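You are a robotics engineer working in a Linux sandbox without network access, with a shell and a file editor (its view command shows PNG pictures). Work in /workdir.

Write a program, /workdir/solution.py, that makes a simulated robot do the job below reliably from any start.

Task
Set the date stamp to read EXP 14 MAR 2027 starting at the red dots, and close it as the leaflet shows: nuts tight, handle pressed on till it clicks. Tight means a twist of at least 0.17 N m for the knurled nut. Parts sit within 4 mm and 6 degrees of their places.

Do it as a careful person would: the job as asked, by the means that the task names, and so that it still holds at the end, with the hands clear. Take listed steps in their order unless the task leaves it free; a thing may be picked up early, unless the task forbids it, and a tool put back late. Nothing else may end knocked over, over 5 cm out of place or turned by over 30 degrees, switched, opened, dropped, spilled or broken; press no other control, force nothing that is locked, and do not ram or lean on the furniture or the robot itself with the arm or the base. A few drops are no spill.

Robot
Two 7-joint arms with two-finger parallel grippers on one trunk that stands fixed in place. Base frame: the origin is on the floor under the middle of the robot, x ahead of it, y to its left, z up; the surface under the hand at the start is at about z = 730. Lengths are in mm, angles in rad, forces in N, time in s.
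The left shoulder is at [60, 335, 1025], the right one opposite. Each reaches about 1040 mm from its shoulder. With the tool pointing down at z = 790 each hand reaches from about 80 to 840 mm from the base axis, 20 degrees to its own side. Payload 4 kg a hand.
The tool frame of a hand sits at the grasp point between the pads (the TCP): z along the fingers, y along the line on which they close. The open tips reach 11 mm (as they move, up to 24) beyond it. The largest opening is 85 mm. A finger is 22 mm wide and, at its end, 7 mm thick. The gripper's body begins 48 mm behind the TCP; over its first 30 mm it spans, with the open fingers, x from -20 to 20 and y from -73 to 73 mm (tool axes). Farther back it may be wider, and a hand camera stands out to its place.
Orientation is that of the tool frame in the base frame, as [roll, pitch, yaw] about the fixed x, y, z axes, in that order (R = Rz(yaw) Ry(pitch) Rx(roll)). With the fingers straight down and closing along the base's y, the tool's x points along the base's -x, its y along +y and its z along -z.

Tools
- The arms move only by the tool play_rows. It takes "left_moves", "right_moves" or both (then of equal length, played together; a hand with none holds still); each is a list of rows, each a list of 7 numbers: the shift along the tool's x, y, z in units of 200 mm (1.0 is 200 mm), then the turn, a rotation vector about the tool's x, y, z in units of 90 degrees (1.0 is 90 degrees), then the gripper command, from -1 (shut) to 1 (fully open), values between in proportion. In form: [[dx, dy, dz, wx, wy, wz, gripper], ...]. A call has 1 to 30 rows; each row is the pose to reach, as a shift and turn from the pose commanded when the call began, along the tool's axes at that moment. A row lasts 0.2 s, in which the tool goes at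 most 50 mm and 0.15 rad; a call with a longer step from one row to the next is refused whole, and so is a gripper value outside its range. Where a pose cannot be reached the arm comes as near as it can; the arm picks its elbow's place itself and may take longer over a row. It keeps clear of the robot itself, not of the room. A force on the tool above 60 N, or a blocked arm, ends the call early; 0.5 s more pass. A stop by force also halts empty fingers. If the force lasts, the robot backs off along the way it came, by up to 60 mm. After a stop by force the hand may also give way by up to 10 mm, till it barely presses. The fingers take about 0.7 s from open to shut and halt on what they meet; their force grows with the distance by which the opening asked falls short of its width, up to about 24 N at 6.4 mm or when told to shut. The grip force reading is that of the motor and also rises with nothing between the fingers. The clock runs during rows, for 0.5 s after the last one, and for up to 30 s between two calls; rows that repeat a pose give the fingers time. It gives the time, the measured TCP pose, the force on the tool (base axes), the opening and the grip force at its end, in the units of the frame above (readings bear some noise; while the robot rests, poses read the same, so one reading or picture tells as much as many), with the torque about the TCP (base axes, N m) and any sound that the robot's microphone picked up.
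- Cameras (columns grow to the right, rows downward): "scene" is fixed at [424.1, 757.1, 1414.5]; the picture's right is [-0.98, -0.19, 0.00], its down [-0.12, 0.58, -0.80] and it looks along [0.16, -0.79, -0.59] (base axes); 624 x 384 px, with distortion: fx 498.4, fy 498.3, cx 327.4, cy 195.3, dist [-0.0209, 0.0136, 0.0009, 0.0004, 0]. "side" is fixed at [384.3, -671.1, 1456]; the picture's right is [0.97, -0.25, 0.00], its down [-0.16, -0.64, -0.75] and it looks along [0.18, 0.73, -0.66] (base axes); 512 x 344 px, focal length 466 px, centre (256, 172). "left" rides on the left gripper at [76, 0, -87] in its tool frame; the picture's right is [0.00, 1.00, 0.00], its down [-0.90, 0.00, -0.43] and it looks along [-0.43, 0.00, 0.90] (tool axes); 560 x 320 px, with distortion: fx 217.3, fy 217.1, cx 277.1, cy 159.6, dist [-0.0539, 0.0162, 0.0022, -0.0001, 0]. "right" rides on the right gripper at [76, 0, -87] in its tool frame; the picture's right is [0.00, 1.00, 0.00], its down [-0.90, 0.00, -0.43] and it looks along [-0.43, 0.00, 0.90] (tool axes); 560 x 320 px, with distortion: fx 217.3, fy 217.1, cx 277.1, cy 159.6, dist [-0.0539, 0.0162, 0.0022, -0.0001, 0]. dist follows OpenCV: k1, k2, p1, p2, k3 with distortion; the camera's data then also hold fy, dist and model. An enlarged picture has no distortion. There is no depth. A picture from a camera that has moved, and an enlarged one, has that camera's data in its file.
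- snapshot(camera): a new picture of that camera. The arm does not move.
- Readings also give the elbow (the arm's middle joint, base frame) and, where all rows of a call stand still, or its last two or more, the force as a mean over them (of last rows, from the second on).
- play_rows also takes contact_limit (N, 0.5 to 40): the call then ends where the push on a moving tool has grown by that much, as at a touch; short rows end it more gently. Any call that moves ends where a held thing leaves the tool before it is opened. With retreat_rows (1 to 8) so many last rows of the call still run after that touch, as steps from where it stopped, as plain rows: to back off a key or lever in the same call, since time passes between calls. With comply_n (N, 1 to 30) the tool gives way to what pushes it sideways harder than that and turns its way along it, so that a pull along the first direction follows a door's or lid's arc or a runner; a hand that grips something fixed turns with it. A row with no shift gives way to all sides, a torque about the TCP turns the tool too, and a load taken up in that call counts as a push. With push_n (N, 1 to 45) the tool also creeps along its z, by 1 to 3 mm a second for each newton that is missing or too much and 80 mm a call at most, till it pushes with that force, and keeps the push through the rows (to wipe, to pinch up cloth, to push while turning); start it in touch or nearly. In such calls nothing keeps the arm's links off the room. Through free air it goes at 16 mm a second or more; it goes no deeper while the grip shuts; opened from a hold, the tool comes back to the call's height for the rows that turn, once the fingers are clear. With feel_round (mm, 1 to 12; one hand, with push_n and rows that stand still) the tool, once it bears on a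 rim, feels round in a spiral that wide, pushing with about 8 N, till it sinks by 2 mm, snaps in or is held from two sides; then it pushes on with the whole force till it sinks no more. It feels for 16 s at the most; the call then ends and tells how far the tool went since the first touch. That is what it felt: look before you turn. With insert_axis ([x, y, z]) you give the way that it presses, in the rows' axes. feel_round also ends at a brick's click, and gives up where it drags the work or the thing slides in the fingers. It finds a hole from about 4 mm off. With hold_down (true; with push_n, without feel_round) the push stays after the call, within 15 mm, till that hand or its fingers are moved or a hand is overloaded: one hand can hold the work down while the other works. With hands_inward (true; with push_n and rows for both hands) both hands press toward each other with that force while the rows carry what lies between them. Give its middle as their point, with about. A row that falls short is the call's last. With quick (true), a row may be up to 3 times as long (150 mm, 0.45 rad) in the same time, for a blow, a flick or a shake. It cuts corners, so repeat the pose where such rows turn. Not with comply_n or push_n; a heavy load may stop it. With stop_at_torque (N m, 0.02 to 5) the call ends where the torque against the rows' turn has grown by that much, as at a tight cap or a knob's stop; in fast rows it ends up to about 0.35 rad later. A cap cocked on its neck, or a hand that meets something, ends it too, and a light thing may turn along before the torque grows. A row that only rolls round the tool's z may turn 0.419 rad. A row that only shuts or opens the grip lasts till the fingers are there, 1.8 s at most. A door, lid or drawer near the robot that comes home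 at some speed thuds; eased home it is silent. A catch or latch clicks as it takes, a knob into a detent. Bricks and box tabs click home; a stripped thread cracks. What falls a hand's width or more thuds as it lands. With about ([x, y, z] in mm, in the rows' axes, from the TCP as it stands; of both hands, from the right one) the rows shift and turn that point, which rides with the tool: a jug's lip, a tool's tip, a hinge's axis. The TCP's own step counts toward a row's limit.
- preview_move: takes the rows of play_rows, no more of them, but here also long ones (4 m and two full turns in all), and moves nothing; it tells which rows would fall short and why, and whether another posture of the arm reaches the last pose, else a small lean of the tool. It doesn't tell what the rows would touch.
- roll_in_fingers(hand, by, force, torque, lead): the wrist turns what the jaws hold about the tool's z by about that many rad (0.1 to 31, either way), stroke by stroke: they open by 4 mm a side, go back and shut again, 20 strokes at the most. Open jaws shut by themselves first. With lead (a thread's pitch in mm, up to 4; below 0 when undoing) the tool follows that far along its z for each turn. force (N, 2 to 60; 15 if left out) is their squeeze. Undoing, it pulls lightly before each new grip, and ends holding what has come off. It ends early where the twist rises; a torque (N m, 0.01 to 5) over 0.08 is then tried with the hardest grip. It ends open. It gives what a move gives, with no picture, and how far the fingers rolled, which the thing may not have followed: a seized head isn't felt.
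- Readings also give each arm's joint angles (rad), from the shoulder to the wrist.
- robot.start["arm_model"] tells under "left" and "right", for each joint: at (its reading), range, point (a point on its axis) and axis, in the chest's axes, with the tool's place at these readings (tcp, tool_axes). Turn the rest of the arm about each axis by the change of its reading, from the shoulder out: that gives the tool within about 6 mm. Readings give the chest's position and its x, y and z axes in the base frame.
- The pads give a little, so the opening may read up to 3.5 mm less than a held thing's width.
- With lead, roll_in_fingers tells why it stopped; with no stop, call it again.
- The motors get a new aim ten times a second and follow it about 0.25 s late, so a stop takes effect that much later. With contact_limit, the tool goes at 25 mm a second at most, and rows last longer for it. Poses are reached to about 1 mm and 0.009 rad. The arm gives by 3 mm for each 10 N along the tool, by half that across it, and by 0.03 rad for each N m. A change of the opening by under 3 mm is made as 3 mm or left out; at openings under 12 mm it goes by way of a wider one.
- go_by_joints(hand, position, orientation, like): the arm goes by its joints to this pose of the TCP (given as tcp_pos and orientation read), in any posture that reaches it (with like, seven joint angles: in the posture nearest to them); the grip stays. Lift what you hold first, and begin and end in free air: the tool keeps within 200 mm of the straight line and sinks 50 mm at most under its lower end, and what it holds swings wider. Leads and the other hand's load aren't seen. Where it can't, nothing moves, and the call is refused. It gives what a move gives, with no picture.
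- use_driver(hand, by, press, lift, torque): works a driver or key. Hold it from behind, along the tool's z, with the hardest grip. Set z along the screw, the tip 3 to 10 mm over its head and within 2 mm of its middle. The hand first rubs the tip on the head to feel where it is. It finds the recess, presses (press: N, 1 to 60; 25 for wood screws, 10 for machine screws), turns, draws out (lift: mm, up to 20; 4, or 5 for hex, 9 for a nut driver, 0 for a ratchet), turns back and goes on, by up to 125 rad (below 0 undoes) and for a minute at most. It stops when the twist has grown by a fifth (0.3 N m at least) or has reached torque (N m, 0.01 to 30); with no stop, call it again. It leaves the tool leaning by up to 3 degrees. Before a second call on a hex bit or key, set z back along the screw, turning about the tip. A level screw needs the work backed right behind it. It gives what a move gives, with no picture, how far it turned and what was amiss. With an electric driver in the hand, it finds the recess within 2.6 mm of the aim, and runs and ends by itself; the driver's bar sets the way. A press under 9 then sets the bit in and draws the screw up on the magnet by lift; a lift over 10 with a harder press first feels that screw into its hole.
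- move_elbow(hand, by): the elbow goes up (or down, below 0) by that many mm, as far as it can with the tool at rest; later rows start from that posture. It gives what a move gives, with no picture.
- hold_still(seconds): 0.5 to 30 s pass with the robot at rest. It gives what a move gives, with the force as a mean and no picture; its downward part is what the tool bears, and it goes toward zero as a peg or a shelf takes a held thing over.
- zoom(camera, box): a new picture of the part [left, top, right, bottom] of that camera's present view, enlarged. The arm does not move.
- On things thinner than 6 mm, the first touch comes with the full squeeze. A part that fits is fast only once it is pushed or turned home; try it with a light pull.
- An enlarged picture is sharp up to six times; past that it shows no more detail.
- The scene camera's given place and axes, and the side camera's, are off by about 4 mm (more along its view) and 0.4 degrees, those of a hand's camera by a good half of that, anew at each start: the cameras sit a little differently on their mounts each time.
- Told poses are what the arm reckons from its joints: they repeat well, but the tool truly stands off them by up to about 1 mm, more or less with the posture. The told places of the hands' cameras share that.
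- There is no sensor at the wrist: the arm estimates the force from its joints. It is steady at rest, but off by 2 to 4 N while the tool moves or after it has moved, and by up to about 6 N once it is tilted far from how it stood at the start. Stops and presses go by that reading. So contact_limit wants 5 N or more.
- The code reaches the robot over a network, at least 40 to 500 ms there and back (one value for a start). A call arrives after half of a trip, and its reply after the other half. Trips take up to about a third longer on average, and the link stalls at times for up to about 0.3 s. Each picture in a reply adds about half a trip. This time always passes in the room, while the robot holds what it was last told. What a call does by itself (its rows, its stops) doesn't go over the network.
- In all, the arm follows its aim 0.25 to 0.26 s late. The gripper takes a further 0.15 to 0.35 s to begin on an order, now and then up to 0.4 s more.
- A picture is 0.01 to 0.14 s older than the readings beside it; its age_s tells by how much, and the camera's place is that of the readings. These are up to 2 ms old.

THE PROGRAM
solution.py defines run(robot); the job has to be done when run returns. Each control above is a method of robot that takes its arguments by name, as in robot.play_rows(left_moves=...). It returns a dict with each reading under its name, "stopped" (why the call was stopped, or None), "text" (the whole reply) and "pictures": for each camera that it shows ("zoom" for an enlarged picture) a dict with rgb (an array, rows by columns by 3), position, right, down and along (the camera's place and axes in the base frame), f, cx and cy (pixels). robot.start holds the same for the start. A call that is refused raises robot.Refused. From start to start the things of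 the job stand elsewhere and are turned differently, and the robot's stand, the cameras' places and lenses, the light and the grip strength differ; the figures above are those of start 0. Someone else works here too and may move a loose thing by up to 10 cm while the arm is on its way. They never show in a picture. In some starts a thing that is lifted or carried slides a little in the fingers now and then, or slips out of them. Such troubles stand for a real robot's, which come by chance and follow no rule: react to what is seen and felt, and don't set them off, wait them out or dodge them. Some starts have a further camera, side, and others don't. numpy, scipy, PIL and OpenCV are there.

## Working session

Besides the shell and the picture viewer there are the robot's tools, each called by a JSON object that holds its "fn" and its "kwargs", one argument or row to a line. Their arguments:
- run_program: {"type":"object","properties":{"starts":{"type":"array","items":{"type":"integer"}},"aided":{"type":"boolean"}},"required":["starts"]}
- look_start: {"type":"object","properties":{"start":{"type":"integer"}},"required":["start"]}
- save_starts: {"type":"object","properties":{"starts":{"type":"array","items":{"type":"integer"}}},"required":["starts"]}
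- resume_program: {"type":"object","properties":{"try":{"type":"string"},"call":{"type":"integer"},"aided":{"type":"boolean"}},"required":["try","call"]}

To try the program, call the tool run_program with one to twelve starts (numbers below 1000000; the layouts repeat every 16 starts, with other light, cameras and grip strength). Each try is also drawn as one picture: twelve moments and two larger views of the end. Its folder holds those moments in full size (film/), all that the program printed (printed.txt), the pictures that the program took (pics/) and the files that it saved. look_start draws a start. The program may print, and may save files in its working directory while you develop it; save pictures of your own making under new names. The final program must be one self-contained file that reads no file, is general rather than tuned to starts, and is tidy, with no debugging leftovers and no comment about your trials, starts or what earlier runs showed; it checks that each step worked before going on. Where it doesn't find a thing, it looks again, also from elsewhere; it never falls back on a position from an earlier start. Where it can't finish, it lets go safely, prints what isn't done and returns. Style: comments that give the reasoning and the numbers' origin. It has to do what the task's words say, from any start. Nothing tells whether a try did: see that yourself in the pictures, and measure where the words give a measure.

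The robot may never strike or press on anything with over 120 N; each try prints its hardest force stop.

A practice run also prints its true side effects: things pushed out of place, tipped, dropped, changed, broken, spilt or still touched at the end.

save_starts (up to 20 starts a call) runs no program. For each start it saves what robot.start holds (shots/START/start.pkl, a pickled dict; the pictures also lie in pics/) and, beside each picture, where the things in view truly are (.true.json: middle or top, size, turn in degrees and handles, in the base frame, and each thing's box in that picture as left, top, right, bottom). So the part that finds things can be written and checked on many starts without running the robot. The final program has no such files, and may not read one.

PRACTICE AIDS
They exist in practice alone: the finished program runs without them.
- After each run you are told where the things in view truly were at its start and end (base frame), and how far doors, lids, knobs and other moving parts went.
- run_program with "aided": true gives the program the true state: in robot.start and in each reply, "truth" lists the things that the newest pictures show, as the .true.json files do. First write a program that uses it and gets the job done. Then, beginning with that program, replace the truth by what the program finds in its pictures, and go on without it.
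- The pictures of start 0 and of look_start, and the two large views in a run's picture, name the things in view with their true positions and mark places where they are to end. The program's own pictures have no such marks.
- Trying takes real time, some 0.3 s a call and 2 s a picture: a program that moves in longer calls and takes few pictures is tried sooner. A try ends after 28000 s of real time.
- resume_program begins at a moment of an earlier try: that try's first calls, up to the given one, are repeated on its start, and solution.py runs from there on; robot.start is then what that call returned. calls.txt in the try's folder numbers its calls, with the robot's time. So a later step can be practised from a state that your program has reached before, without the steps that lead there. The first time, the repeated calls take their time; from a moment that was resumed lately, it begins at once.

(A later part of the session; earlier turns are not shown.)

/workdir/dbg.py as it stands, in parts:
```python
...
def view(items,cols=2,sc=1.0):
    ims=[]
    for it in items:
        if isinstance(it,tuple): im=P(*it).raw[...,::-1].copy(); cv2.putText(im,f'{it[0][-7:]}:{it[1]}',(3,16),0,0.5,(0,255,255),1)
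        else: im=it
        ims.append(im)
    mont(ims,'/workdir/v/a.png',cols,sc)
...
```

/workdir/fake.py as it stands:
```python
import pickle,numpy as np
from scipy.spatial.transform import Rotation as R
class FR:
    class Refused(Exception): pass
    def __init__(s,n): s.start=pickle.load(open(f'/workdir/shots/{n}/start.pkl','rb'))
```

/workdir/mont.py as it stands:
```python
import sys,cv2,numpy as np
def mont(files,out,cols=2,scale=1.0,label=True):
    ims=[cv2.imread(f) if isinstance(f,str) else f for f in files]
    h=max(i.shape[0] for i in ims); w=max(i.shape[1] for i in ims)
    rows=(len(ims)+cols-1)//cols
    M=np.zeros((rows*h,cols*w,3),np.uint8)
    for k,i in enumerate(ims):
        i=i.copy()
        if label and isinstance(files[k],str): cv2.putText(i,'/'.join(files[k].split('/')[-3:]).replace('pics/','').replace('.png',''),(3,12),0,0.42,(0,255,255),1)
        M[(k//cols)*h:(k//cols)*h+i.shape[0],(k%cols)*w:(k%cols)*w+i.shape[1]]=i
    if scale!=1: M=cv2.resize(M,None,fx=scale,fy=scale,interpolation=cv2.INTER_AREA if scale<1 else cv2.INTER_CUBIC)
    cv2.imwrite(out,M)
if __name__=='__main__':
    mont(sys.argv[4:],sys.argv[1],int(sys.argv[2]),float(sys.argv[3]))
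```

```bash
cd /workdir; cat src/30_arm.py; cat lg.py; cat expn.py
```

```text
# ---------------------------------------------------------------- the arms

OPEN = 85.0
START_HEIGHT = 730.0             # of the table, by the task
WRIST = 309.4                    # TCP to the point where the wrist's axes meet (from the arm model)
UPPER_ARM, FOREARM = 420.8, 314.4
REACH = 731.0                    # shoulder to wrist; 4 mm short of the straight arm
LIFT = 50.0                      # takes a part from the board to over the tops of all the others
CAMERA = np.array([75.6, 0, -86.2])   # in the tool frame
CAMERA_TILT = rad(25.5)          # its line of sight leans this much towards the fingers
MOUNT_ERROR = np.array([2, 2, 4, 0.005, 0.005, 0.005])   # how far its told pose is off, by the task


def fingertip(opening):
    """How far the tips reach beyond the TCP: they ride on 57 mm links, 11 mm when open."""
    return min(24.5, np.sqrt(57.2 ** 2 - (opening / 2 - 4.9) ** 2) - 32)


def finger_boxes(opening):
    """Pad, its backing, knuckle and links of the finger on the +y side, as measured in pictures of them."""
    tip, inner = fingertip(opening), opening / 2
    return [((-11, inner, tip - 38), (11, inner + 7.5, tip)),
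            ((-7, inner + 7.5, tip - 38), (7, inner + 14.5, tip - 6)),
            ((-15, inner + 2, tip - 55), (15, inner + 30, tip - 40)),
            ((-18, 20, -90), (18, max(62, inner + 30), tip - 65))]


def hand_boxes(opening):
    """The hand in the tool frame: corners of boxes, each with a safety margin. That is small at the pads,
    which have to come close to things."""
    finger = [(*box, margin) for box, margin in zip(finger_boxes(opening), (1, 1, 4, 7))]
    return [*finger, *(((x0, -y1, z0), (x1, -y0, z1), margin) for (x0, y0, z0), (x1, y1, z1), margin in finger),
            ((-18, -24, -80), (18, 24, -50), 4),            # palm
            ((-55, -19, -120), (-35, 19, -83), 7),          # box opposite the camera
            ((68, -21, -115), (99, 21, -84), 7),            # camera
            ((40, -45, -162), (78, 45, -143), 10)]          # housing on the wrist


@lru_cache(maxsize=None)
def hand_balls(opening):
    """The outline of hand and wrist in the tool frame. The larger the margin, the fewer balls it takes."""
    return np.vstack([*(balls(shell(low, high, 5 + 2.6 * margin), margin) for low, high, margin in hand_boxes(opening)),
                      balls([(0, 0, z) for z in (-115, -145, -180, -215)], 47),
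                      balls([(0, 0, z) for z in (-260, -WRIST)], 68)])


class Arm:
    """One arm: its kinematics, its last readings and the plain moves."""

    def __init__(self, link, name):
        self.link, self.name = link, name
        self.side = 1 if name == "left" else -1
        start = link.robot.start
        model = start["arm_model"][name]
        chest = pose(np.array(start["chest axes"]).T, start["chest position"])
        self.zero, self.limits = np.array(model["at"]), np.array(model["range"])
        self.points = carry(chest, model["point"])
        self.axes = unit(np.array(model["axis"]) @ chest[:3, :3].T)
        self.tool = chest @ pose(Rotation.from_matrix(np.array(model["tool_axes"]).T).as_matrix(), model["tcp"])
        self.shoulder = np.r_[self.points[0, 0], self.points[1, 1:]]
        self.lens = {key: start["pictures"][name][key] for key in ("f", "cx", "cy", "rgb")}
        self.start = self.now
        self.order = self.now        # the pose last commanded, from which rows count
        self.opening = OPEN          # the opening last commanded
        self.mount = np.eye(4)       # the camera's true pose in its told pose
        self.held = None             # the Thing in the fingers, its pose in the tool frame
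        self.grasp = None            # the Grasp it was taken in
        self.aloft = self.now[2, 3]  # the height at which it last was in free air
        self.barred = []             # poses not to be tried again

    def read(self, what):
        return np.array(self.link.last[f"{self.name}_{what}"], float)

    @property
    def now(self):
        return pose(Rotation.from_euler("xyz", self.read("orientation")).as_matrix(), self.read("tcp_pos"))

    @property
    def width(self):
        return float(self.read("width"))

    def forward(self, joints):
        """The tool's pose and each joint's point and axis at these joint angles."""
        t, points, axes = np.eye(4), [], []
        for point, axis, angle in zip(self.points, self.axes, joints - self.zero):
            points.append(carry(t, point))
            axes.append(t[:3, :3] @ axis)
            step = turn(axis, angle)
            step[:3, 3] = point - step[:3, :3] @ point
            t = t @ step
        return t @ self.tool, np.array(points), np.array(axes)

    def stretch(self, t):
        return np.linalg.norm(carry(t, (0, 0, -WRIST)) - self.shoulder)

    def posture(self, t, reach=REACH):
        """Joint angles that reach t with the elbow up and room left in every joint, or None."""
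        stretch = self.stretch(t)
        if not 300 < stretch < reach or any(gap(t, other) < 25 and np.linalg.norm(six(inv(t) @ other)[3:]) < 0.4
                                            for other in self.barred):
            return None
        way = carry(t, (0, 0, -WRIST)) - self.shoulder
        bend = np.arccos(min(0.995, (stretch ** 2 - UPPER_ARM ** 2 - FOREARM ** 2) / (2 * UPPER_ARM * FOREARM)))
        lift = (np.arctan2(np.hypot(*way[:2]), way[2])
                - np.arctan2(FOREARM * np.sin(bend), UPPER_ARM + FOREARM * np.cos(bend)))
        free = [0, 1, 3, 4, 5, 6]
        for swivel in (-0.3, 0.35, -0.95):     # swinging the elbow shifts the last joint's dead zone
            q = np.array([-self.side * np.arctan2(way[1], way[0]), lift, swivel, bend, 0, np.pi - lift - bend, 0])
            tool, _, axes = self.forward(q)
            left = inv(tool) @ t
            q[6] = np.arctan2(left[1, 0] - left[0, 1], left[0, 0] + left[1, 1]) * np.sign(axes[6] @ tool[:3, 2])
            for _ in range(25):
                tool, points, axes = self.forward(q)
                # 300 mm per rad weighs turns like shifts
                miss = np.r_[at(t) - at(tool), 300 * cv2.Rodrigues(t[:3, :3] @ tool[:3, :3].T)[0].ravel()]
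                if np.linalg.norm(miss) < 0.5:
                    q = wrap(q)
                    room = np.minimum(q - self.limits[:, 0], self.limits[:, 1] - q)
                    # a nearly straight wrist (sixth joint) would swing round in small moves
                    if (room > (0.1, 0.1, 0.1, 0.02, 0.5, 0.1, 0.2)).all() and q[5] > 0.3:
                        return q
                    break
                slope = np.vstack([np.cross(axes, at(tool) - points).T, 300 * axes.T])[:, free]
                step = np.linalg.solve(slope.T @ slope + 25 * np.eye(6), slope.T @ miss)
                q[free] += step * min(1, 0.5 / np.abs(step).max())
        return None

    def outline(self, joints, opening, loaded=True):
        """Balls round hand, load and forearm at these joint angles."""
        tool, points, _ = self.forward(joints)
        load = [moved(self.held.pose, self.held.kind.balls)] if self.held and loaded else []
        hand = moved(tool, np.vstack([hand_balls(round(opening)), *load]))
        return np.vstack([hand, balls(np.linspace(points[3], points[5], 6), 60)])

    def play(self, poses, **options):
        """Play one row for each of these poses (base frame); returns the reply."""
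        rows = [six(inv(self.order) @ t) / (200, 200, 200, np.pi / 2, np.pi / 2, np.pi / 2) for t in poses]
        rows = [[*map(float, row), 2 * self.opening / OPEN - 1] for row in rows]
        reply = self.link.call("play_rows", **{self.name + "_moves": rows}, **options)
        # after a stop, a push or a row that fell short the arm is not where the rows said
        lost = reply["stopped"] or "push_n" in options or gap(self.now, poses[-1]) > 12
        self.order = self.now if lost else poses[-1]
        self.check_hold()
        return reply

    def roll(self, angle, torque, lead):
        """Turn what is between the fingers stroke by stroke. Returns how far they turned and why they stopped."""
        reply = self.link.call("roll_in_fingers", hand=self.name, by=float(angle), torque=torque, lead=lead)
        self.order, self.opening = self.now, self.width
        return float(reply["fingers rolled"]), reply["stopped"] or ""

    @property
    def holding(self):
        # the pads give by up to 3.5 mm
        return self.held is not None and self.width > self.grasp.width - 4

    def check_hold(self):
        if self.held and not self.holding:
            raise Missed(f"the {self.held.kind.name} left the fingers")

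    def line(self, goal, step=20.0, rest=0, **options):
        """Go straight to goal by step mm a row, then stay for rest rows."""
        way = six(inv(self.order) @ goal)
        count = int(np.clip(np.ceil(max(np.linalg.norm(way[:3]) / step, np.linalg.norm(way[3:]) / 0.1)), 1, 30 - rest))
        return self.play([self.order @ nudge(way * (k + 1) / count) for k in range(count)] + [goal] * rest, **options)

    def steer(self, goal, step=20.0, **options):
        """Like line, but making up for what the last move missed by. Friction keeps the tool up to
        1.5 mm off its order, and steadily so while it moves one way."""
        return self.line(goal @ inv(self.now) @ self.order, step, **options)

    def slide(self, way, step=20.0, **options):
        return self.line(shift(*way) @ self.order, step, **options)

    def set_fingers(self, opening):
        """Open or shut; a row that does nothing else lasts till the fingers are there."""
        if opening != self.opening:
            self.opening = opening
            self.play([self.order] * 2)
        return self.width

    def swing(self, goal, joints, halvings=2):
        """Go to a pose by the joints. With a load the robot refuses some wide swings, but takes their halves."""
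        try:
            reply = self.link.call("go_by_joints", hand=self.name, position=at(goal).tolist(), like=joints.tolist(),
                                   orientation=Rotation.from_matrix(goal[:3, :3]).as_euler("xyz").tolist())
        except self.link.robot.Refused:
            if not halvings:
                raise
            middle = (self.read("joint angles") + joints) / 2
            self.swing(self.forward(middle)[0], middle, halvings - 1)
            return self.swing(goal, joints, halvings - 1)
        self.order, self.aloft = self.now if reply["stopped"] else goal, self.now[2, 3]
        self.check_hold()
        if reply["stopped"]:
            raise Missed(f"the {self.name} arm was stopped on its way")

    def camera(self, tool=None):
        """The camera's pose (picture's right, its down, line of sight) with the tool at this pose."""
        tool = self.now if tool is None else tool
        return tool @ shift(*CAMERA) @ turn(Y, -CAMERA_TILT) @ turn(Z, np.pi / 2) @ self.mount

    def picture(self, point, span):
        """An enlarged picture round a point, at least span mm high there if the lens allows."""
        lens = self.lens
        height, width = lens["rgb"].shape[:2]
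        x, y, depth = carry(inv(self.camera()), point)
        half = np.array([width, height]) / 2 / np.clip(height * depth / (lens["f"] * span), 1, 6)
        centre = np.clip((lens["cx"] + lens["f"] * x / depth, lens["cy"] + lens["f"] * y / depth),
                         half, (width, height) - half)
        box = np.rint(np.r_[centre - half, centre + half]).astype(int).tolist()
        data = self.link.robot.zoom(camera=self.name, box=box)["pictures"]["zoom"]
        self.link.keep(self, data)  #DBG
        return Picture(data, self)


class Link:
    """The robot, its latest readings and what its microphone has heard."""

    def __init__(self, robot):
        self.robot, self.last = robot, robot.start
        self.sounds = []
        self.calls, self.pics, self.logf = 0, 0, open("log.txt", "w", buffering=1)  #DBG

    def call(self, control, **arguments):
        self.last = getattr(self.robot, control)(**arguments)
        self.sounds += re.findall(r"heard: (.*)", self.last["text"])
        self.note(control, arguments)  #DBG
        return self.last
#DBG<

    def note(self, control, a):
        self.calls += 1
        r = self.last
        h = a.get("hand") or ("left" if "left_moves" in a else "right")
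        o = {k: v for k, v in a.items() if k not in ("left_moves", "right_moves", "hand", "position", "like", "orientation")}
        extra = [l for l in r["text"].split("\n") if not l.startswith(("left_", "right_", "chest", "clock", "left joints", "right joints"))]
        self.log(f"  [{self.calls}] {r['clock']} {control} {h} {o or ''} p{r[h + '_tcp_pos']} F{r[h + '_contact_force']} T{r[h + '_torque']} w{r[h + '_width']} g{r[h + '_grip_force']}", r["stopped"] or "", *extra)

    def log(self, *a):
        print(*a, file=self.logf)

    def keep(self, arm, data):
        import pickle
        self.calls += 1
        self.pics += 1
        d = dict(data)
        d["rgb"] = cv2.imencode(".png", data["rgb"])[1]
        pickle.dump(dict(data=d, hand=arm.name, tool=arm.now, mount=arm.mount, opening=float(arm.read("width")), truth=self.last.get("truth"), held=arm.held and (arm.held.kind.name, arm.held.pose)), open(f"p{self.calls:04d}.pkl", "wb"))
        self.log(f"  [{self.calls}] picture {arm.name} f{data['f']}")
#DBG>


import sys,re
# lg.py RUN [from [to]] [-v]: the log, without call lines unless -v
a=[x for x in sys.argv[1:] if x!='-v']; v='-v' in sys.argv
lo=int(a[1]) if len(a)>1 else 0; hi=int(a[2]) if len(a)>2 else 10**9; n=0
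for l in open(f'/workdir/runs/{a[0]}/log.txt'):
    m=re.match(r'  \[(\d+)\]',l)
    if m: n=int(m[1])
    if lo<=n<=hi and (v or not m) and not l.startswith('cal '):
        l=re.sub(r'np\.float\d+\(([^)]*)\)|array\((\[[^]]*\])\)',lambda k:k[1] or k[2],l.strip()); l=re.sub(r' +',' ',l).replace(', ',',').replace('[ ','[').replace(' ]',']').replace(' ,',',')
        print((l if m else f'{n}: {l}')[:420])
def run(robot):
    job = Job(robot); L = job.link.log
    job.look_round()
    def truth(tag, name):
        r = robot.zoom(camera="scene", box=[0, 0, 624, 384]); job.link.calls += 1
        T = r.get("truth", []); T = T.get("things") if isinstance(T, dict) else T
        print(tag, name, [(np.round(t["centre"]).tolist(), t.get("tilt")) for t in T if name in t["name"]])
    k = int(robot.start["pictures"]["scene"]["rgb"].sum()) % 2
    for kind, place in ((WEDGE, (70.5, 0, 2.5)), (PLATE, (0, 0, 21.5))):
        goal = job.frame @ shift(*place)
        job.misses = []; job.unbar()
        try:
            thing = job.inspect(job.choose(kind))
            sides = [kind.resting(turn(X if kind is PLATE or k else Y, s * np.pi / 2)) for s in (1, -1)]
            for rests in ([sides] if kind is PLATE else [sides, [kind.rests[3]]]):
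                for _ in range(3):
                    move = job.restage(thing, rests, None); done = move is not None
                    move = move or job.restage(thing, [kind.settled(thing.pose)], job.holds(kind, kind.settled(thing.pose), *rests))
                    if move is None: raise Trouble("no move")
                    job.pick(thing, *move[0]); job.put_down(move[0][0], move[1])
                    thing = job.inspect(job.things[-1]); truth(f"  seen {np.degrees(lean(thing.pose)):.0f}", kind.name)
                    if done: break
            job.things.remove(thing); job.lost_at = at(thing.pose)
        except Trouble as e:
            print("TROUBLE", e); job.back_off()
        L("== now flipped", job.link.calls)
        try:
            job.attempt(lambda: job.fetch(kind, goal))
        except Trouble as e:
            print("FAILED", e)
        job.stand_clear(); truth("end", kind.name)
```

```bash
cd /workdir; python3 lg.py 031_start3 | cut -c1-230 | sed -n 1,75p
```

```text
23: frame right [576.62 44.48 762.04] -0.18 0.8544578313253012 [-1.55 -1.06 4.59 1.29 0.41 -0.25]
40: frame left [575.16 45.29 760.89] -0.08 0.8959059233449478 [-1.84 -1.51 -0.25 2.34 -0.62 -0.15]
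70: stock MAR[328,-146,760]/0:0.98 1[283,-59,760]/0:0.98 4[437,-98,760]/0:0.98 2[438,31,760]/0:0.97 5[540,-85,760]/0:0.98 7[608,-139,760]/0:0.98 0[634,-17,760]/0:0.99 2[696,-10,760]/0:0.98 EXP[729,52,760]/0:0.99 MAY[740,-94,760]/0
72: stock 2[696,-10,760]/0:0.99 7[609,-139,760]/0:0.99 0[634,-17,760]/0:0.99 wedge[641,-82,757]/0:0.96
72: faces [1.0,0.34,1.0,0.35,0.5,0.54,0.62,0.46,0.7,0.38,0.76,0.19,0.72,0.43,0.72,0.43]
72: pick wedge right [640.6 -81.9 757.5] [652.7 -98.9 778.3] [125. 45.] 38.0 [20.9 0. 20.9] 0.42
76: seen ([0.58,-0.73,0.],-1.29,1.0)
79: seen ([-0.1,-0.29,0.],0.27,0.99)
83: put [435.3 125.5 750.5] [-135. 45.]
93: stock wedge[437,127,750]/90:0.40
93: faces [0.35,0.63,0.35,0.63,0.73,0.5,0.73,0.53,0.31,0.5,0.34,0.5,0.33,0.58,0.33,0.58]
97: views ([437.3,128.8,745.4],94,0.86) ([438.7,128.,744.],98,0.82) ([437.,129.5,744.9],96,0.87)
97: == now flipped 98
101: stock wedge[438,127,750]/90:0.41
101: faces [0.28,0.56,0.28,0.56,0.76,0.5,0.73,0.5,0.34,0.46,0.34,0.5,0.43,0.37,0.43,0.37]
105: views ([437.1,129.4,743.9],95,0.87) ([436.6,128.7,744.1],88,0.85) ([436.9,129.4,743.6],94,0.88)
105: MISSED the wedge cannot be taken where it is
113: stock 2[438,32,760]/0:0.99 wedge[437,127,750]/90:0.41 nut[329,169,750]/0:0.83 nut[398,57,750]/0:0.89 plate[601,122,748]/0:0.92
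115: stock wedge[437,127,750]/90:0.98
115: faces [0.37,0.63,0.37,0.63,0.73,0.55,0.73,0.56,0.38,0.51,0.32,0.49,0.28,0.68,0.28,0.68]
119: views ([436.5,130.4,743.4],80,0.97) ([437.8,129.7,744.4],73,0.93) ([436.5,130.1,743.3],82,0.98)
119: MISSED the wedge cannot be taken where it is
127: stock 2[438,32,760]/0:0.99 wedge[437,127,750]/90:0.41 nut[329,169,750]/0:0.83 nut[398,57,750]/0:0.88 plate[601,123,748]/0:0.92
155: stock MAR[328,-146,760]/0:0.99 1[284,-59,760]/0:0.99 4[438,-98,760]/0:0.98 2[438,32,760]/0:0.99 5[541,-85,760]/0:0.98 7[610,-141,760]/0:0.99 0[634,-17,760]/0:1.00 EXP[731,51,760]/0:0.98 MAY[741,-96,760]/0:0.98 2[698,-11,760]/
157: stock 2[437,32,760]/0:0.99 wedge[435,128,750]/90:0.28
157: faces [0.26,0.74,0.26,0.74,0.74,0.5,0.73,0.5,0.39,0.47,0.2,0.53,0.45,0.73,0.45,0.73]
162: views ([437.4,128.7,745.],95,0.84) ([437.3,126.8,747.3],87,0.81) ([436.8,129.6,743.3],95,0.85)
162: MISSED the wedge cannot be taken where it is
170: stock 2[438,32,760]/0:0.99 wedge[437,127,750]/90:0.41 nut[329,169,750]/0:0.82 nut[399,57,750]/0:0.89 plate[601,123,748]/0:0.92
196: stock MAR[328,-146,760]/0:0.99 1[284,-59,760]/0:0.99 4[438,-98,760]/0:0.98 2[438,32,760]/0:0.99 5[541,-85,760]/0:0.98 7[610,-141,760]/0:0.99 0[635,-18,760]/0:1.00 EXP[731,51,760]/0:0.98 MAY[742,-96,760]/0:0.98 2[698,-11,760]/
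226: stock 3[817,-6,760]/0:0.98 2[698,-11,760]/0:0.99 0[635,-18,760]/0:0.99 MAY[742,-96,760]/0:0.98 EXP[731,51,760]/0:0.99 7[609,-140,760]/0:0.99 5[542,-85,760]/0:0.98 2[440,31,760]/0:0.98 4[439,-98,760]/0:0.98 1[284,-59,760]/0:0.
228: stock wedge[442,128,757]/0:0.71
228: faces [0.6,0.44,0.6,0.44,0.45,0.5,0.73,0.19,0.36,0.46,0.58,0.49,0.5,0.43,0.5,0.43]
234: views ([437.4,129.3,742.6],100,0.72) ([437.7,128.3,743.5],97,0.71) ([436.2,131.4,742.3],106,0.71)
234: MISSED the wedge cannot be taken where it is
242: stock 2[438,32,760]/0:0.99 wedge[437,127,750]/90:0.42 nut[329,168,750]/0:0.84 nut[398,57,750]/0:0.88 plate[601,123,748]/0:0.91
268: stock MAR[328,-146,760]/0:0.98 1[284,-59,760]/0:0.99 4[438,-98,760]/0:0.98 2[438,32,760]/0:0.99 5[541,-85,760]/0:0.98 7[609,-141,760]/0:0.99 0[634,-17,760]/0:0.99 EXP[731,51,760]/0:0.98 2[698,-11,760]/0:0.99 MAY[742,-96,760]/
298: stock 3[817,-6,760]/0:0.98 MAY[742,-96,760]/0:0.98 2[698,-11,760]/0:0.99 0[636,-18,760]/0:0.99 EXP[731,50,760]/0:0.99 7[609,-140,760]/0:0.99 2[440,31,760]/0:0.98 5[542,-85,760]/0:0.99 4[439,-98,760]/0:0.99 1[284,-59,760]/0:0.
324: stock 1[284,-59,760]/0:0.99 MAR[328,-146,760]/0:0.98 4[438,-98,760]/0:0.98 2[438,32,760]/0:0.99 5[541,-85,760]/0:0.98 7[610,-141,760]/0:0.99 0[635,-18,760]/0:1.00 2[698,-10,760]/0:0.99 EXP[730,50,760]/0:0.99 3[817,-6,760]/0:0
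326: stock wedge[438,127,750]/90:0.98
326: faces [0.31,0.71,0.34,0.71,0.73,0.51,0.77,0.56,0.39,0.54,0.35,0.49,0.35,0.62,0.35,0.62]
330: views ([437.3,128.8,745.8],95,0.96) ([438.4,126.4,747.5],90,0.89) ([436.5,129.9,743.2],96,0.99)
330: MISSED the wedge cannot be taken where it is
338: stock 2[438,32,760]/0:0.99 wedge[437,127,750]/90:0.40 nut[329,169,750]/0:0.83 nut[398,57,750]/0:0.89 plate[601,123,748]/0:0.92
366: stock MAR[328,-146,760]/0:0.98 1[283,-59,760]/0:0.99 4[438,-98,760]/0:0.98 2[438,32,760]/0:0.99 5[541,-85,760]/0:0.98 7[609,-141,760]/0:0.99 0[635,-17,760]/0:0.99 EXP[731,51,760]/0:0.98 2[698,-11,760]/0:0.99 MAY[742,-96,760]/
396: stock 3[817,-6,760]/0:0.98 2[698,-11,760]/0:0.99 0[635,-18,760]/0:0.99 MAY[742,-96,760]/0:0.98 EXP[731,50,760]/0:0.99 7[609,-140,760]/0:0.99 5[542,-86,760]/0:0.98 2[440,31,760]/0:0.98 4[439,-99,760]/0:0.98 1[284,-59,760]/0:0.
422: stock 1[284,-59,760]/0:0.99 MAR[328,-145,760]/0:0.98 2[438,32,760]/0:0.99 4[438,-98,760]/0:0.98 5[541,-85,760]/0:0.98 7[610,-141,760]/0:0.99 0[635,-18,760]/0:1.00 2[697,-11,760]/0:0.99 EXP[730,51,760]/0:0.99 3[816,-5,760]/0:0
452: stock 3[817,-6,760]/0:0.98 EXP[731,50,760]/0:0.99 2[698,-11,760]/0:0.99 0[636,-17,760]/0:0.99 MAY[742,-96,760]/0:0.98 5[542,-85,760]/0:0.98 7[610,-141,760]/0:0.99 4[439,-98,760]/0:0.98 2[439,31,760]/0:0.99 1[284,-59,760]/0:0.
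454: stock 2[437,33,760]/0:0.99 wedge[437,127,750]/90:0.27
454: faces [0.26,0.66,0.26,0.66,0.74,0.53,0.72,0.54,0.36,0.5,0.38,0.49,0.22,0.52,0.2,0.52]
459: views ([437.4,128.5,745.4],93,0.85) ([436.6,127.5,747.1],95,0.79) ([437.4,128.8,744.8],94,0.85)
459: MISSED the wedge cannot be taken where it is
467: stock 2[438,32,760]/0:0.99 wedge[437,127,750]/90:0.41 nut[329,169,750]/0:0.83 nut[399,57,750]/0:0.89 plate[601,123,748]/0:0.92
493: stock MAR[328,-146,760]/0:0.98 1[283,-59,760]/0:0.99 4[438,-98,760]/0:0.98 2[438,33,760]/0:0.99 5[541,-85,760]/0:0.98 7[610,-141,760]/0:0.99 0[634,-17,760]/0:1.00 EXP[731,51,760]/0:0.98 MAY[741,-96,760]/0:0.98 2[698,-11,760]/
523: stock 3[817,-6,760]/0:0.98 0[636,-18,760]/0:0.99 2[699,-11,760]/0:0.99 MAY[742,-96,760]/0:0.98 EXP[731,50,760]/0:0.99 7[609,-140,760]/0:0.98 5[542,-86,760]/0:0.98 2[440,31,760]/0:0.98 4[439,-98,760]/0:0.98 MAR[328,-146,760]/0
551: stock MAR[328,-146,760]/0:0.98 1[284,-59,760]/0:0.99 2[438,32,760]/0:0.99 4[438,-98,760]/0:0.98 5[541,-85,760]/0:0.98 0[635,-18,760]/0:1.00 7[609,-140,760]/0:0.99 2[698,-11,760]/0:0.99 EXP[731,51,760]/0:0.99 3[816,-5,760]/0:0
581: stock 3[817,-5,760]/0:0.99 0[636,-18,760]/0:0.99 2[698,-11,760]/0:0.99 MAY[742,-96,760]/0:0.98 EXP[731,50,760]/0:0.99 7[609,-141,760]/0:0.99 5[542,-85,760]/0:0.98 4[439,-98,760]/0:0.98 2[439,31,760]/0:0.99 1[284,-59,760]/0:0.
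607: stock 1[284,-59,760]/0:0.99 MAR[329,-145,760]/0:0.98 4[438,-98,760]/0:0.99 2[438,32,760]/0:0.99 5[541,-85,760]/0:0.98 7[610,-140,760]/0:0.99 0[635,-18,760]/0:0.99 2[698,-11,760]/0:0.99 EXP[731,51,760]/0:0.99 3[817,-5,760]/0:0
611: stock 0[633,-16,760]/0:0.99 5[540,-83,760]/0:0.96 plate[598,124,748]/0:0.96
611: pick plate left [598.3 123.6 748.5] [595.7 107.7 779.4] [81. 55.] 24.0 [0. 16.1 31.] 0.39
614: seen ([-0.07,-1.22,0.],0.06,0.73)
617: seen ([0.19,-0.06,0.],-0.07,0.7)
620: put [595.3 125.3 757.5] [-90. 35.]
628: stock 0[633,-15,760]/0:0.99 5[540,-83,760]/0:0.96 plate[596,127,757]/90:0.97
632: views ([595.6,127.3,756.7],93,0.48) ([595.7,126.,757.],87,0.48) ([595.3,127.3,756.7],93,0.48)
632: flat [595.7 126.8 757.5]
632: == now flipped 633
639: stock 2[437,33,760]/0:0.98 2[696,-9,760]/0:0.98 0[633,-16,760]/0:0.99 EXP[729,51,760]/0:0.98 handle[755,144,759]/84:0.82 wedge[438,129,750]/90:0.99 plate[596,126,757]/90:0.72
641: stock 0[633,-16,760]/0:0.99 5[540,-83,760]/0:0.96 plate[596,127,757]/90:0.97
645: views ([595.6,126.1,757.3],87,0.5) ([596.1,127.2,757.1],93,0.5) ([594.7,125.9,757.],87,0.49)
645: flat [596.1 126.7 757.5]
645: pick plate left [596.1 126.7 757.5] [596.1 108.2 778.5] [-90. 0.] 24.0 [0. 21. 18.5] 0.89
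647: seen ([-0.73,-1.08,0.],-0.01,0.57)
650: seen ([1.61,-1.38,0.],-0.03,0.33)
653: MISSED the plate is not between the pads as it should be
```

```bash
cd /workdir; cat dbg.py; cat t11.py; cat t28.py; cat t27.py
```

```text
import ds,lib,cv2,numpy as np
from lib import *
from mont import mont
np.set_printoptions(suppress=True,precision=2,linewidth=170)
def P(r,n): return ds.pic(ds.load(f'/workdir/runs/{r}/p{n:04d}.pkl'))
def show(p,edges,t,reach=1.5,hiders=(),crop=None,up=3):
    pts,found,across=p.match(edges,t,reach,hiders); im=cv2.resize(p.raw[...,::-1],None,fx=up,fy=up,interpolation=cv2.INTER_CUBIC)
    px=p.pixels(carry(t,pts))
    for a,b in zip(px,found):
        cv2.circle(im,tuple(np.rint((a+.5)*up-.5).astype(int).tolist()),1,(255,255,0),-1); cv2.circle(im,tuple(np.rint((b+.5)*up-.5).astype(int).tolist()),1,(0,0,255),-1)
    if crop:
        c=(p.pixels(at(t))*up).astype(int); h=int(crop*p.scale(at(t))*up); im=cv2.copyMakeBorder(im,h,h,h,h,0)[c[1]:c[1]+2*h,c[0]:c[0]+2*h]; im=cv2.resize(im,(400,400),interpolation=cv2.INTER_AREA)
    return im
def resid(p,edges,t,reach=1.5,hiders=()):
    """mean offset, in mm in the part's own axes, of found edge per straight edge"""
    pts,found,across=p.match(edges,t,reach,hiders); m=((p.pixels(carry(t,pts))-found)*across).sum(1)
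    return pts,m
import fake,glob
def job(run,k=None):
    n=int(run.split('start')[1])%16
    f=sorted(glob.glob(f'/workdir/runs/{run}/ck*.pkl'))[-1] if k is None else f'/workdir/runs/{run}/ck{k:02d}.pkl'
    j,done=restore(fake.FR(n),f); return j,done
def view(items,cols=2,sc=1.0):
    ims=[]
    for it in items:
        if isinstance(it,tuple): im=P(*it).raw[...,::-1].copy(); cv2.putText(im,f'{it[0][-7:]}:{it[1]}',(3,16),0,0.5,(0,255,255),1)
        else: im=it
        ims.append(im)
    mont(ims,'/workdir/v/a.png',cols,sc)
def crop(p,point,mm=45,px=200,im=None):
    im=p.raw[...,::-1] if im is None else im
    c=p.pixels(np.array(point,float)).astype(int); h=int(mm*p.scale(np.array(point,float)))
    return cv2.resize(cv2.copyMakeBorder(np.ascontiguousarray(im),h,h,h,h,0)[c[1]:c[1]+2*h,c[0]:c[0]+2*h],(px,px),interpolation=cv2.INTER_CUBIC)
# offline planning test on truth
import lib,fake,json,sys,time,numpy as np
from lib import *
NAMES={'expiry':'EXP','figure one':'1','figure four':'4','march':'MAR','figure two':'2','figure zero':'0','figure seven':'7','figure five':'5','figure three':'3','may':'MAY'}
FR={n:v for ns,v in (((0,2,10,15),(695,25,-90)),((1,6,9,14),(695,75,-90)),((3,4,11),(575,45,0)),((5,7,8),(695,-25,-90)),((12,),(625,-5,0)),((13,),(695,-125,-90))) for n in ns}
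def setup(n):
    j=Job(fake.FR(n)); T={}
    for cam in ('scene','side','left','right'):
        for t in json.load(open(f'shots/{n}/pics/000_{cam}.true.json'))['things']: T[(t['name'],tuple(t['centre']))]=t
    for t in T.values():
        P=shift(*t['centre'])@turn(Z,rad(t.get('yaw',0))); nm=t['name']
        if nm=='stamp frame': j.frame=level(P,760)
        elif 'type block' in nm:
            k=[v for k,v in NAMES.items() if nm.startswith(k)][0]
            if t['tilt']<5: j.things.append(Thing(BLOCKS[k],raised(P,0.5)))
            else: j.things.append(Thing(TIPPED[0],P@turn(X,rad(t['tilt']))))
        elif 'wedge' in nm: j.things.append(Thing(WEDGE,P))
        elif 'nut' in nm: j.things.append(Thing(NUT,raised(P,0.5)))
        elif 'plate' in nm: j.things.append(Thing(PLATE,level(P,747)))
        elif 'handle' in nm: j.things.append(Thing(HANDLE,shift(*t['centre'][:2],742)@turn(Z,rad(t['yaw']))@HANDLE.rests[1]))
    j.frame=shift(*FR[n%16][:2],760)@turn(Z,rad(FR[n%16][2]))
    return j
if __name__=='__main__':
  for n in map(int,sys.argv[1:]):
    j=setup(n); out=[]; t0=time.time()
    steps=list(j.steps())
    if len(steps)<10: steps+=[(PLATE,(0,0,19.5),None),(NUT,(-94,0,29),None),(NUT,(94,0,29),None),(HANDLE,(0,0,57),None)]
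    for kind,place,_ in steps:
        goal=j.frame@shift(*place); j.survey_board=lambda *a:None
        try:
            th=j.choose(kind)
            fitting=[(a,g) for a,g in j.holds(kind,goal) if g.fits and j.fit_for(a,kind,g,goal)]
            s=''
            for it in range(4):
                way,leave=j.plan(th,fitting if th.kind is kind else None)
                s+=f"{way[0].name[0]}{np.degrees(tool_lean(way[2])):.0f}"+(f"/{(way[3]-way[1].width)/2:g}" if way[3]-way[1].width<16 else '')
                if not leave: break
                leave=next(j.ways_to_take(th,[way[:2]],next(leave)))[2:]
                s+=f'>{np.degrees(tool_lean(leave[0])):.0f},'; th.pose=leave[0]@inv(way[1].pose); j.active=way[0]
                if lean(th.pose)<0.2: th.kind=kind
            j.active=way[0]
            out.append(f"{kind.name[:3]}:{s}"+('' if fitting else '!NOFIT'))
            j.things.remove(th)
        except Trouble as e: out.append(f'{kind.name}:[{e}]')
        j.fitted.append(Thing(kind,goal))
    print(n,*out,f'{time.time()-t0:.0f}s',flush=True)
from t11 import *
kind={'p':PLATE,'w':WEDGE}[sys.argv[1]]
for n in map(int,sys.argv[2:]):
    j=setup(n); th=[t for t in j.things if t.kind is kind][0]
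    j.things=[th]+[t for t in j.things if t.kind in SPARES or t.kind in (HANDLE,NUT,PLATE) and t is not th]
    j.fitted=[Thing(BLOCKS['MAR'],j.frame@shift(x)) for x in (-63,-35,-7,21,49)]; out=[]; t0=time.time()
    goal=j.frame@(shift(0,0,21.5) if kind is PLATE else shift(70.5,0,2.5))
    fitting=[(a,g) for a,g in j.holds(kind,goal) if g.fits and j.fit_for(a,kind,g,goal)]
    for spot in ((0,70),(0,-75)):
      p=carry(j.frame,(*spot,0))
      for rest in kind.rests[1:]:
       for yaw in ((0,180) if kind is PLATE else (0,90,225)):
        th.pose=shift(*p[:2],742)@turn(Z,heading(j.frame)+rad(yaw))@rest; s=''
        for it in range(5):
            m=j.plan(th,fitting)
            if m is None: s+='--'; break
            (a,g,tool,op),pl=m; s+=f"{np.degrees(tool_lean(tool)):.0f}"
            if pl is None: break
            t=next(pl); s+='u' if lean(t)<.2 else 'H' if lean(t)>3 else 'L'; th.pose=next(j.ways_to_take(th,[(a,g)],t))[2]@inv(g.pose)
            if lean(t)>.2 and max(r[2,:3]@th.pose[2,:3] for r in kind.rests)<.9: th.pose=th.pose@turn(Z,np.pi)
        out.append(s)
    print(n,*out,round(time.time()-t0),'s',flush=True)
from dbg import *
import re,glob,types
out=[]
class Lk:
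    def log(s,*a): out.append(a[1])
res=[]
for f in sorted(glob.glob('/workdir/runs/0[123][0-9]*/log.txt')):
    n=0; run=f.split('/')[-2]; last=None; L=open(f).read().split('\n')
    if run<'019' or not glob.glob(f'runs/{run}/ck00.pkl'): continue
    for i,l in enumerate(L):
        m=re.match(r'  \[(\d+)\] picture',l)
        if m: n=int(m[1])
        if l.startswith('stock') and 'wedge' in l and 'picture' not in L[i-3] and not L[i+1].startswith('MISS'):
            v=[float(x) for x in re.search(r'wedge\[(.*?)\]',l)[1].split(',')]
            nxt=next((x for x in L[i+1:] if x.startswith(('pick','stock'))),'')
            if not nxt.startswith('pick wedge'): continue
            try: p=P(run,n)
            except Exception: continue
            import t22; F=t22.frame(run); th=[t for t in find_things([p],F,[]) if t.kind is WEDGE and np.linalg.norm(at(t.pose)[:2]-v[:2])<20]
            if not th: continue
            p.arm.link=Lk(); t=wedge_pose(p,th[0].pose,th[0].pose); s=np.reshape(out[-1],(4,4)).max(1)
            res.append((run[1:].replace('_start','/'),n,round(np.degrees(lean(th[0].pose))),round(np.degrees(lean(t))),s))
print(len(res))
for r in res:
    if r[2] or r[3] or r[4][0]-r[4][1:].max()<0.2: print(*r)
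```

```bash
cd /workdir; python3 lg.py 031_start3 653 800 | cut -c1-170 | head -50; python3 -c "
from dbg import *
view([('031_start3',n) for n in (641,643,647,650,93,95)],3,0.8)"
```

```text
653: MISSED the plate is not between the pads as it should be
660: stock 2[437,33,760]/0:0.98 EXP[729,52,760]/0:0.99 0[633,-16,760]/0:0.99 2[696,-9,760]/0:0.98 handle[755,144,759]/84:0.84 wedge[438,129,750]/90:0.99 plate[598,130,757
662: stock 2[695,-9,760]/0:0.95 3[813,-4,760]/0:0.94 EXP[728,52,760]/0:0.94 0[632,-16,760]/0:0.99 plate[598,132,757]/90:0.94
666: views ([598.5,132.1,758.],100,0.5) ([597.4,131.3,761.9],101,0.48) ([598.3,130.6,757.6],91,0.5)
666: pick plate left [598.5 132.1 758.] [598.6 110.4 775.7] [-90. 10.] 24.0 [0. 21. 18.5] 0.89
668: seen ([1.13,-2.48,0.],0.18,0.71)
671: seen ([0.81,-2.52,0.],-0.15,0.36)
675: put [595.3 125.3 757.5] [-90. 0.]
710: stock EXP[730,52,760]/0:0.97 3[815,-3,760]/0:0.98 2[697,-8,760]/0:0.97 MAY[740,-93,760]/0:0.98 7[609,-139,760]/0:0.98 0[634,-16,760]/0:0.99 2[437,33,760]/0:0.98 4[43
712: stock 0[632,-16,760]/0:0.99 EXP[728,52,760]/0:0.95 2[695,-9,760]/0:0.94 plate[595,128,757]/90:0.91
716: views ([595.8,126.9,757.6],92,0.49) ([594.3,126.9,759.7],89,0.46) ([594.8,126.6,757.1],92,0.49)
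716: flat [595.7 126.4 757.5]
716: pick plate right [595.7 126.4 757.5] [595.7 95.4 773.6] [-90. 35.] 24.0 [0. 16.1 31.] 0.39
720: seen ([6.72,0.08,23.4],0.38,0.83)
720: MISSED the plate has moved
728: stock EXP[731,50,760]/0:0.99 2[697,-10,760]/0:0.99 0[634,-17,760]/0:0.99 5[541,-84,760]/0:0.98 wedge[439,128,750]/90:0.91 plate[598,125,757]/90:0.69
758: stock 3[817,-6,760]/0:0.99 2[699,-11,760]/0:0.99 MAY[742,-96,760]/0:0.98 0[635,-18,760]/0:0.99 EXP[731,50,760]/0:0.99 7[609,-140,760]/0:0.99 5[541,-85,760]/0:0.98 2[
760: stock 5[541,-85,760]/0:0.96 0[634,-17,760]/0:0.99 2[697,-10,760]/0:0.96 plate[597,125,757]/90:0.93
764: views ([597.8,124.5,756.3],86,0.53) ([597.3,124.4,756.3],86,0.52) ([597.8,124.5,756.4],87,0.53)
764: flat [597.6 124.9 757.5]
764: pick plate right [597.6 124.9 757.5] [597.5 106.4 778.5] [-90. 0.] 24.0 [0. 21. 18.5] 0.89
766: seen ([-0.94,0.47,0.],0.04,0.56)
769: seen ([1.2,-0.18,0.],0.18,0.3)
773: put [595.3 125.3 757.5] [-90. 0.]
```

View /workdir/v/a.png

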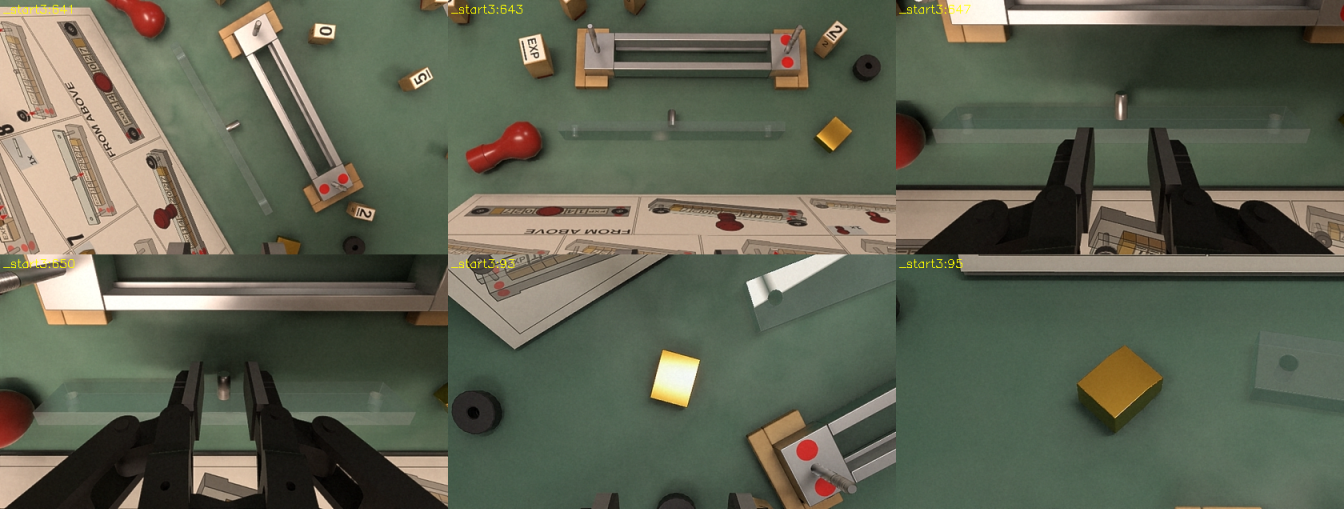

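```bash
cd /workdir; grep -n "\.edges\|edges=" src/*.py; python3 lg.py 031_start3 650 654 -v | cut -c1-200; python3 lg.py 031_start3 716 721 -v | cut -c1-200
```

```text
src/20_parts.py:92:    def __init__(self, name, solids, skin, tilts, sides, spins=(0,), slant=20, edges=None, label=None):
src/20_parts.py:94:        self.edges, self.label, self.half = edges, label, np.abs(skin[:, :3]).max(0)
src/20_parts.py:137:             spins=(0, 180), edges=rectangle(6.7, 10.72, 14, 1))
src/20_parts.py:139:    WEDGE.edges,
src/20_parts.py:149:           edges=np.vstack([circle((0, 0, 6.5), 11.6, 48), circle((0, 0, 6.5), 3.7, 32)]))
src/20_parts.py:164:             edges=np.vstack([rectangle(106.7, 13.85, 4.7, 3), circle((0, 0, PIN_TOP - 0.3), 3.75, 20),
src/45_fitting.py:112:    if kind.edges is None or lean(guess) > 0.6:
src/45_fitting.py:115:    t, share = max((fit_edges(pictures, kind.edges, start, spread, reaches, axes)
src/50_finding.py:208:    kind, t, _, _ = max(fits, key=lambda fit: fit[2] * (1.2 if fit[0].edges is not None and lean(fit[1]) < 0.1 else 1))
[650] picture left f280.7
650: seen ([1.61,-1.38,0.],-0.03,0.33)
[651] 1170.6 play_rows left p[596.9,105.0,778.7] F[-0.4,-2.9,-0.4] T[0.37,0.09,-0.09] w23.5 g0.0
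[652] 1172.2 play_rows left p[597.0,104.3,781.2] F[0.2,-3.2,2.2] T[0.21,0.08,0.12] w0.0 g30.6
[653] 1173.8 play_rows left p[596.9,105.6,779.3] F[0.8,-2.1,-0.1] T[0.36,0.19,0.14] w24.0 g0.0
653: MISSED the plate is not between the pads as it should be
[654] 1175.5 play_rows left p[597.0,105.2,827.3] F[1.0,-1.3,0.2] T[0.06,0.15,-0.04] w24.0 g0.0
[716] picture left f518.1
716: views ([595.8,126.9,757.6],92,0.49) ([594.3,126.9,759.7],89,0.46) ([594.8,126.6,757.1],92,0.49)
716: flat [595.7 126.4 757.5]
716: pick plate right [595.7 126.4 757.5] [595.7 95.4 773.6] [-90. 35.] 24.0 [0. 16.1 31.] 0.39
[717] 1320.6 play_rows right p[369.8,-400.5,1170.4] F[0.6,0.7,-0.6] T[-0.36,0.02,-0.08] w24.0 g0.1
[718] 1328.0 go_by_joints left p[369.8,399.9,1170.1] F[0.9,-0.2,-0.2] T[0.16,0.07,-0.27] w24.0 g0.1
[719] 1333.6 go_by_joints right p[595.6,83.9,820.1] F[0.6,1.7,1.1] T[-0.28,0.06,0.07] w24.0 g0.1
[720] picture right f357.0
720: seen ([6.72,0.08,23.4],0.38,0.83)
720: MISSED the plate has moved
[721] 1338.7 go_by_joints right p[552.2,100.9,998.9] F[-0.5,1.8,0.3] T[-0.41,0.11,-0.25] w24.0 g0.1
```

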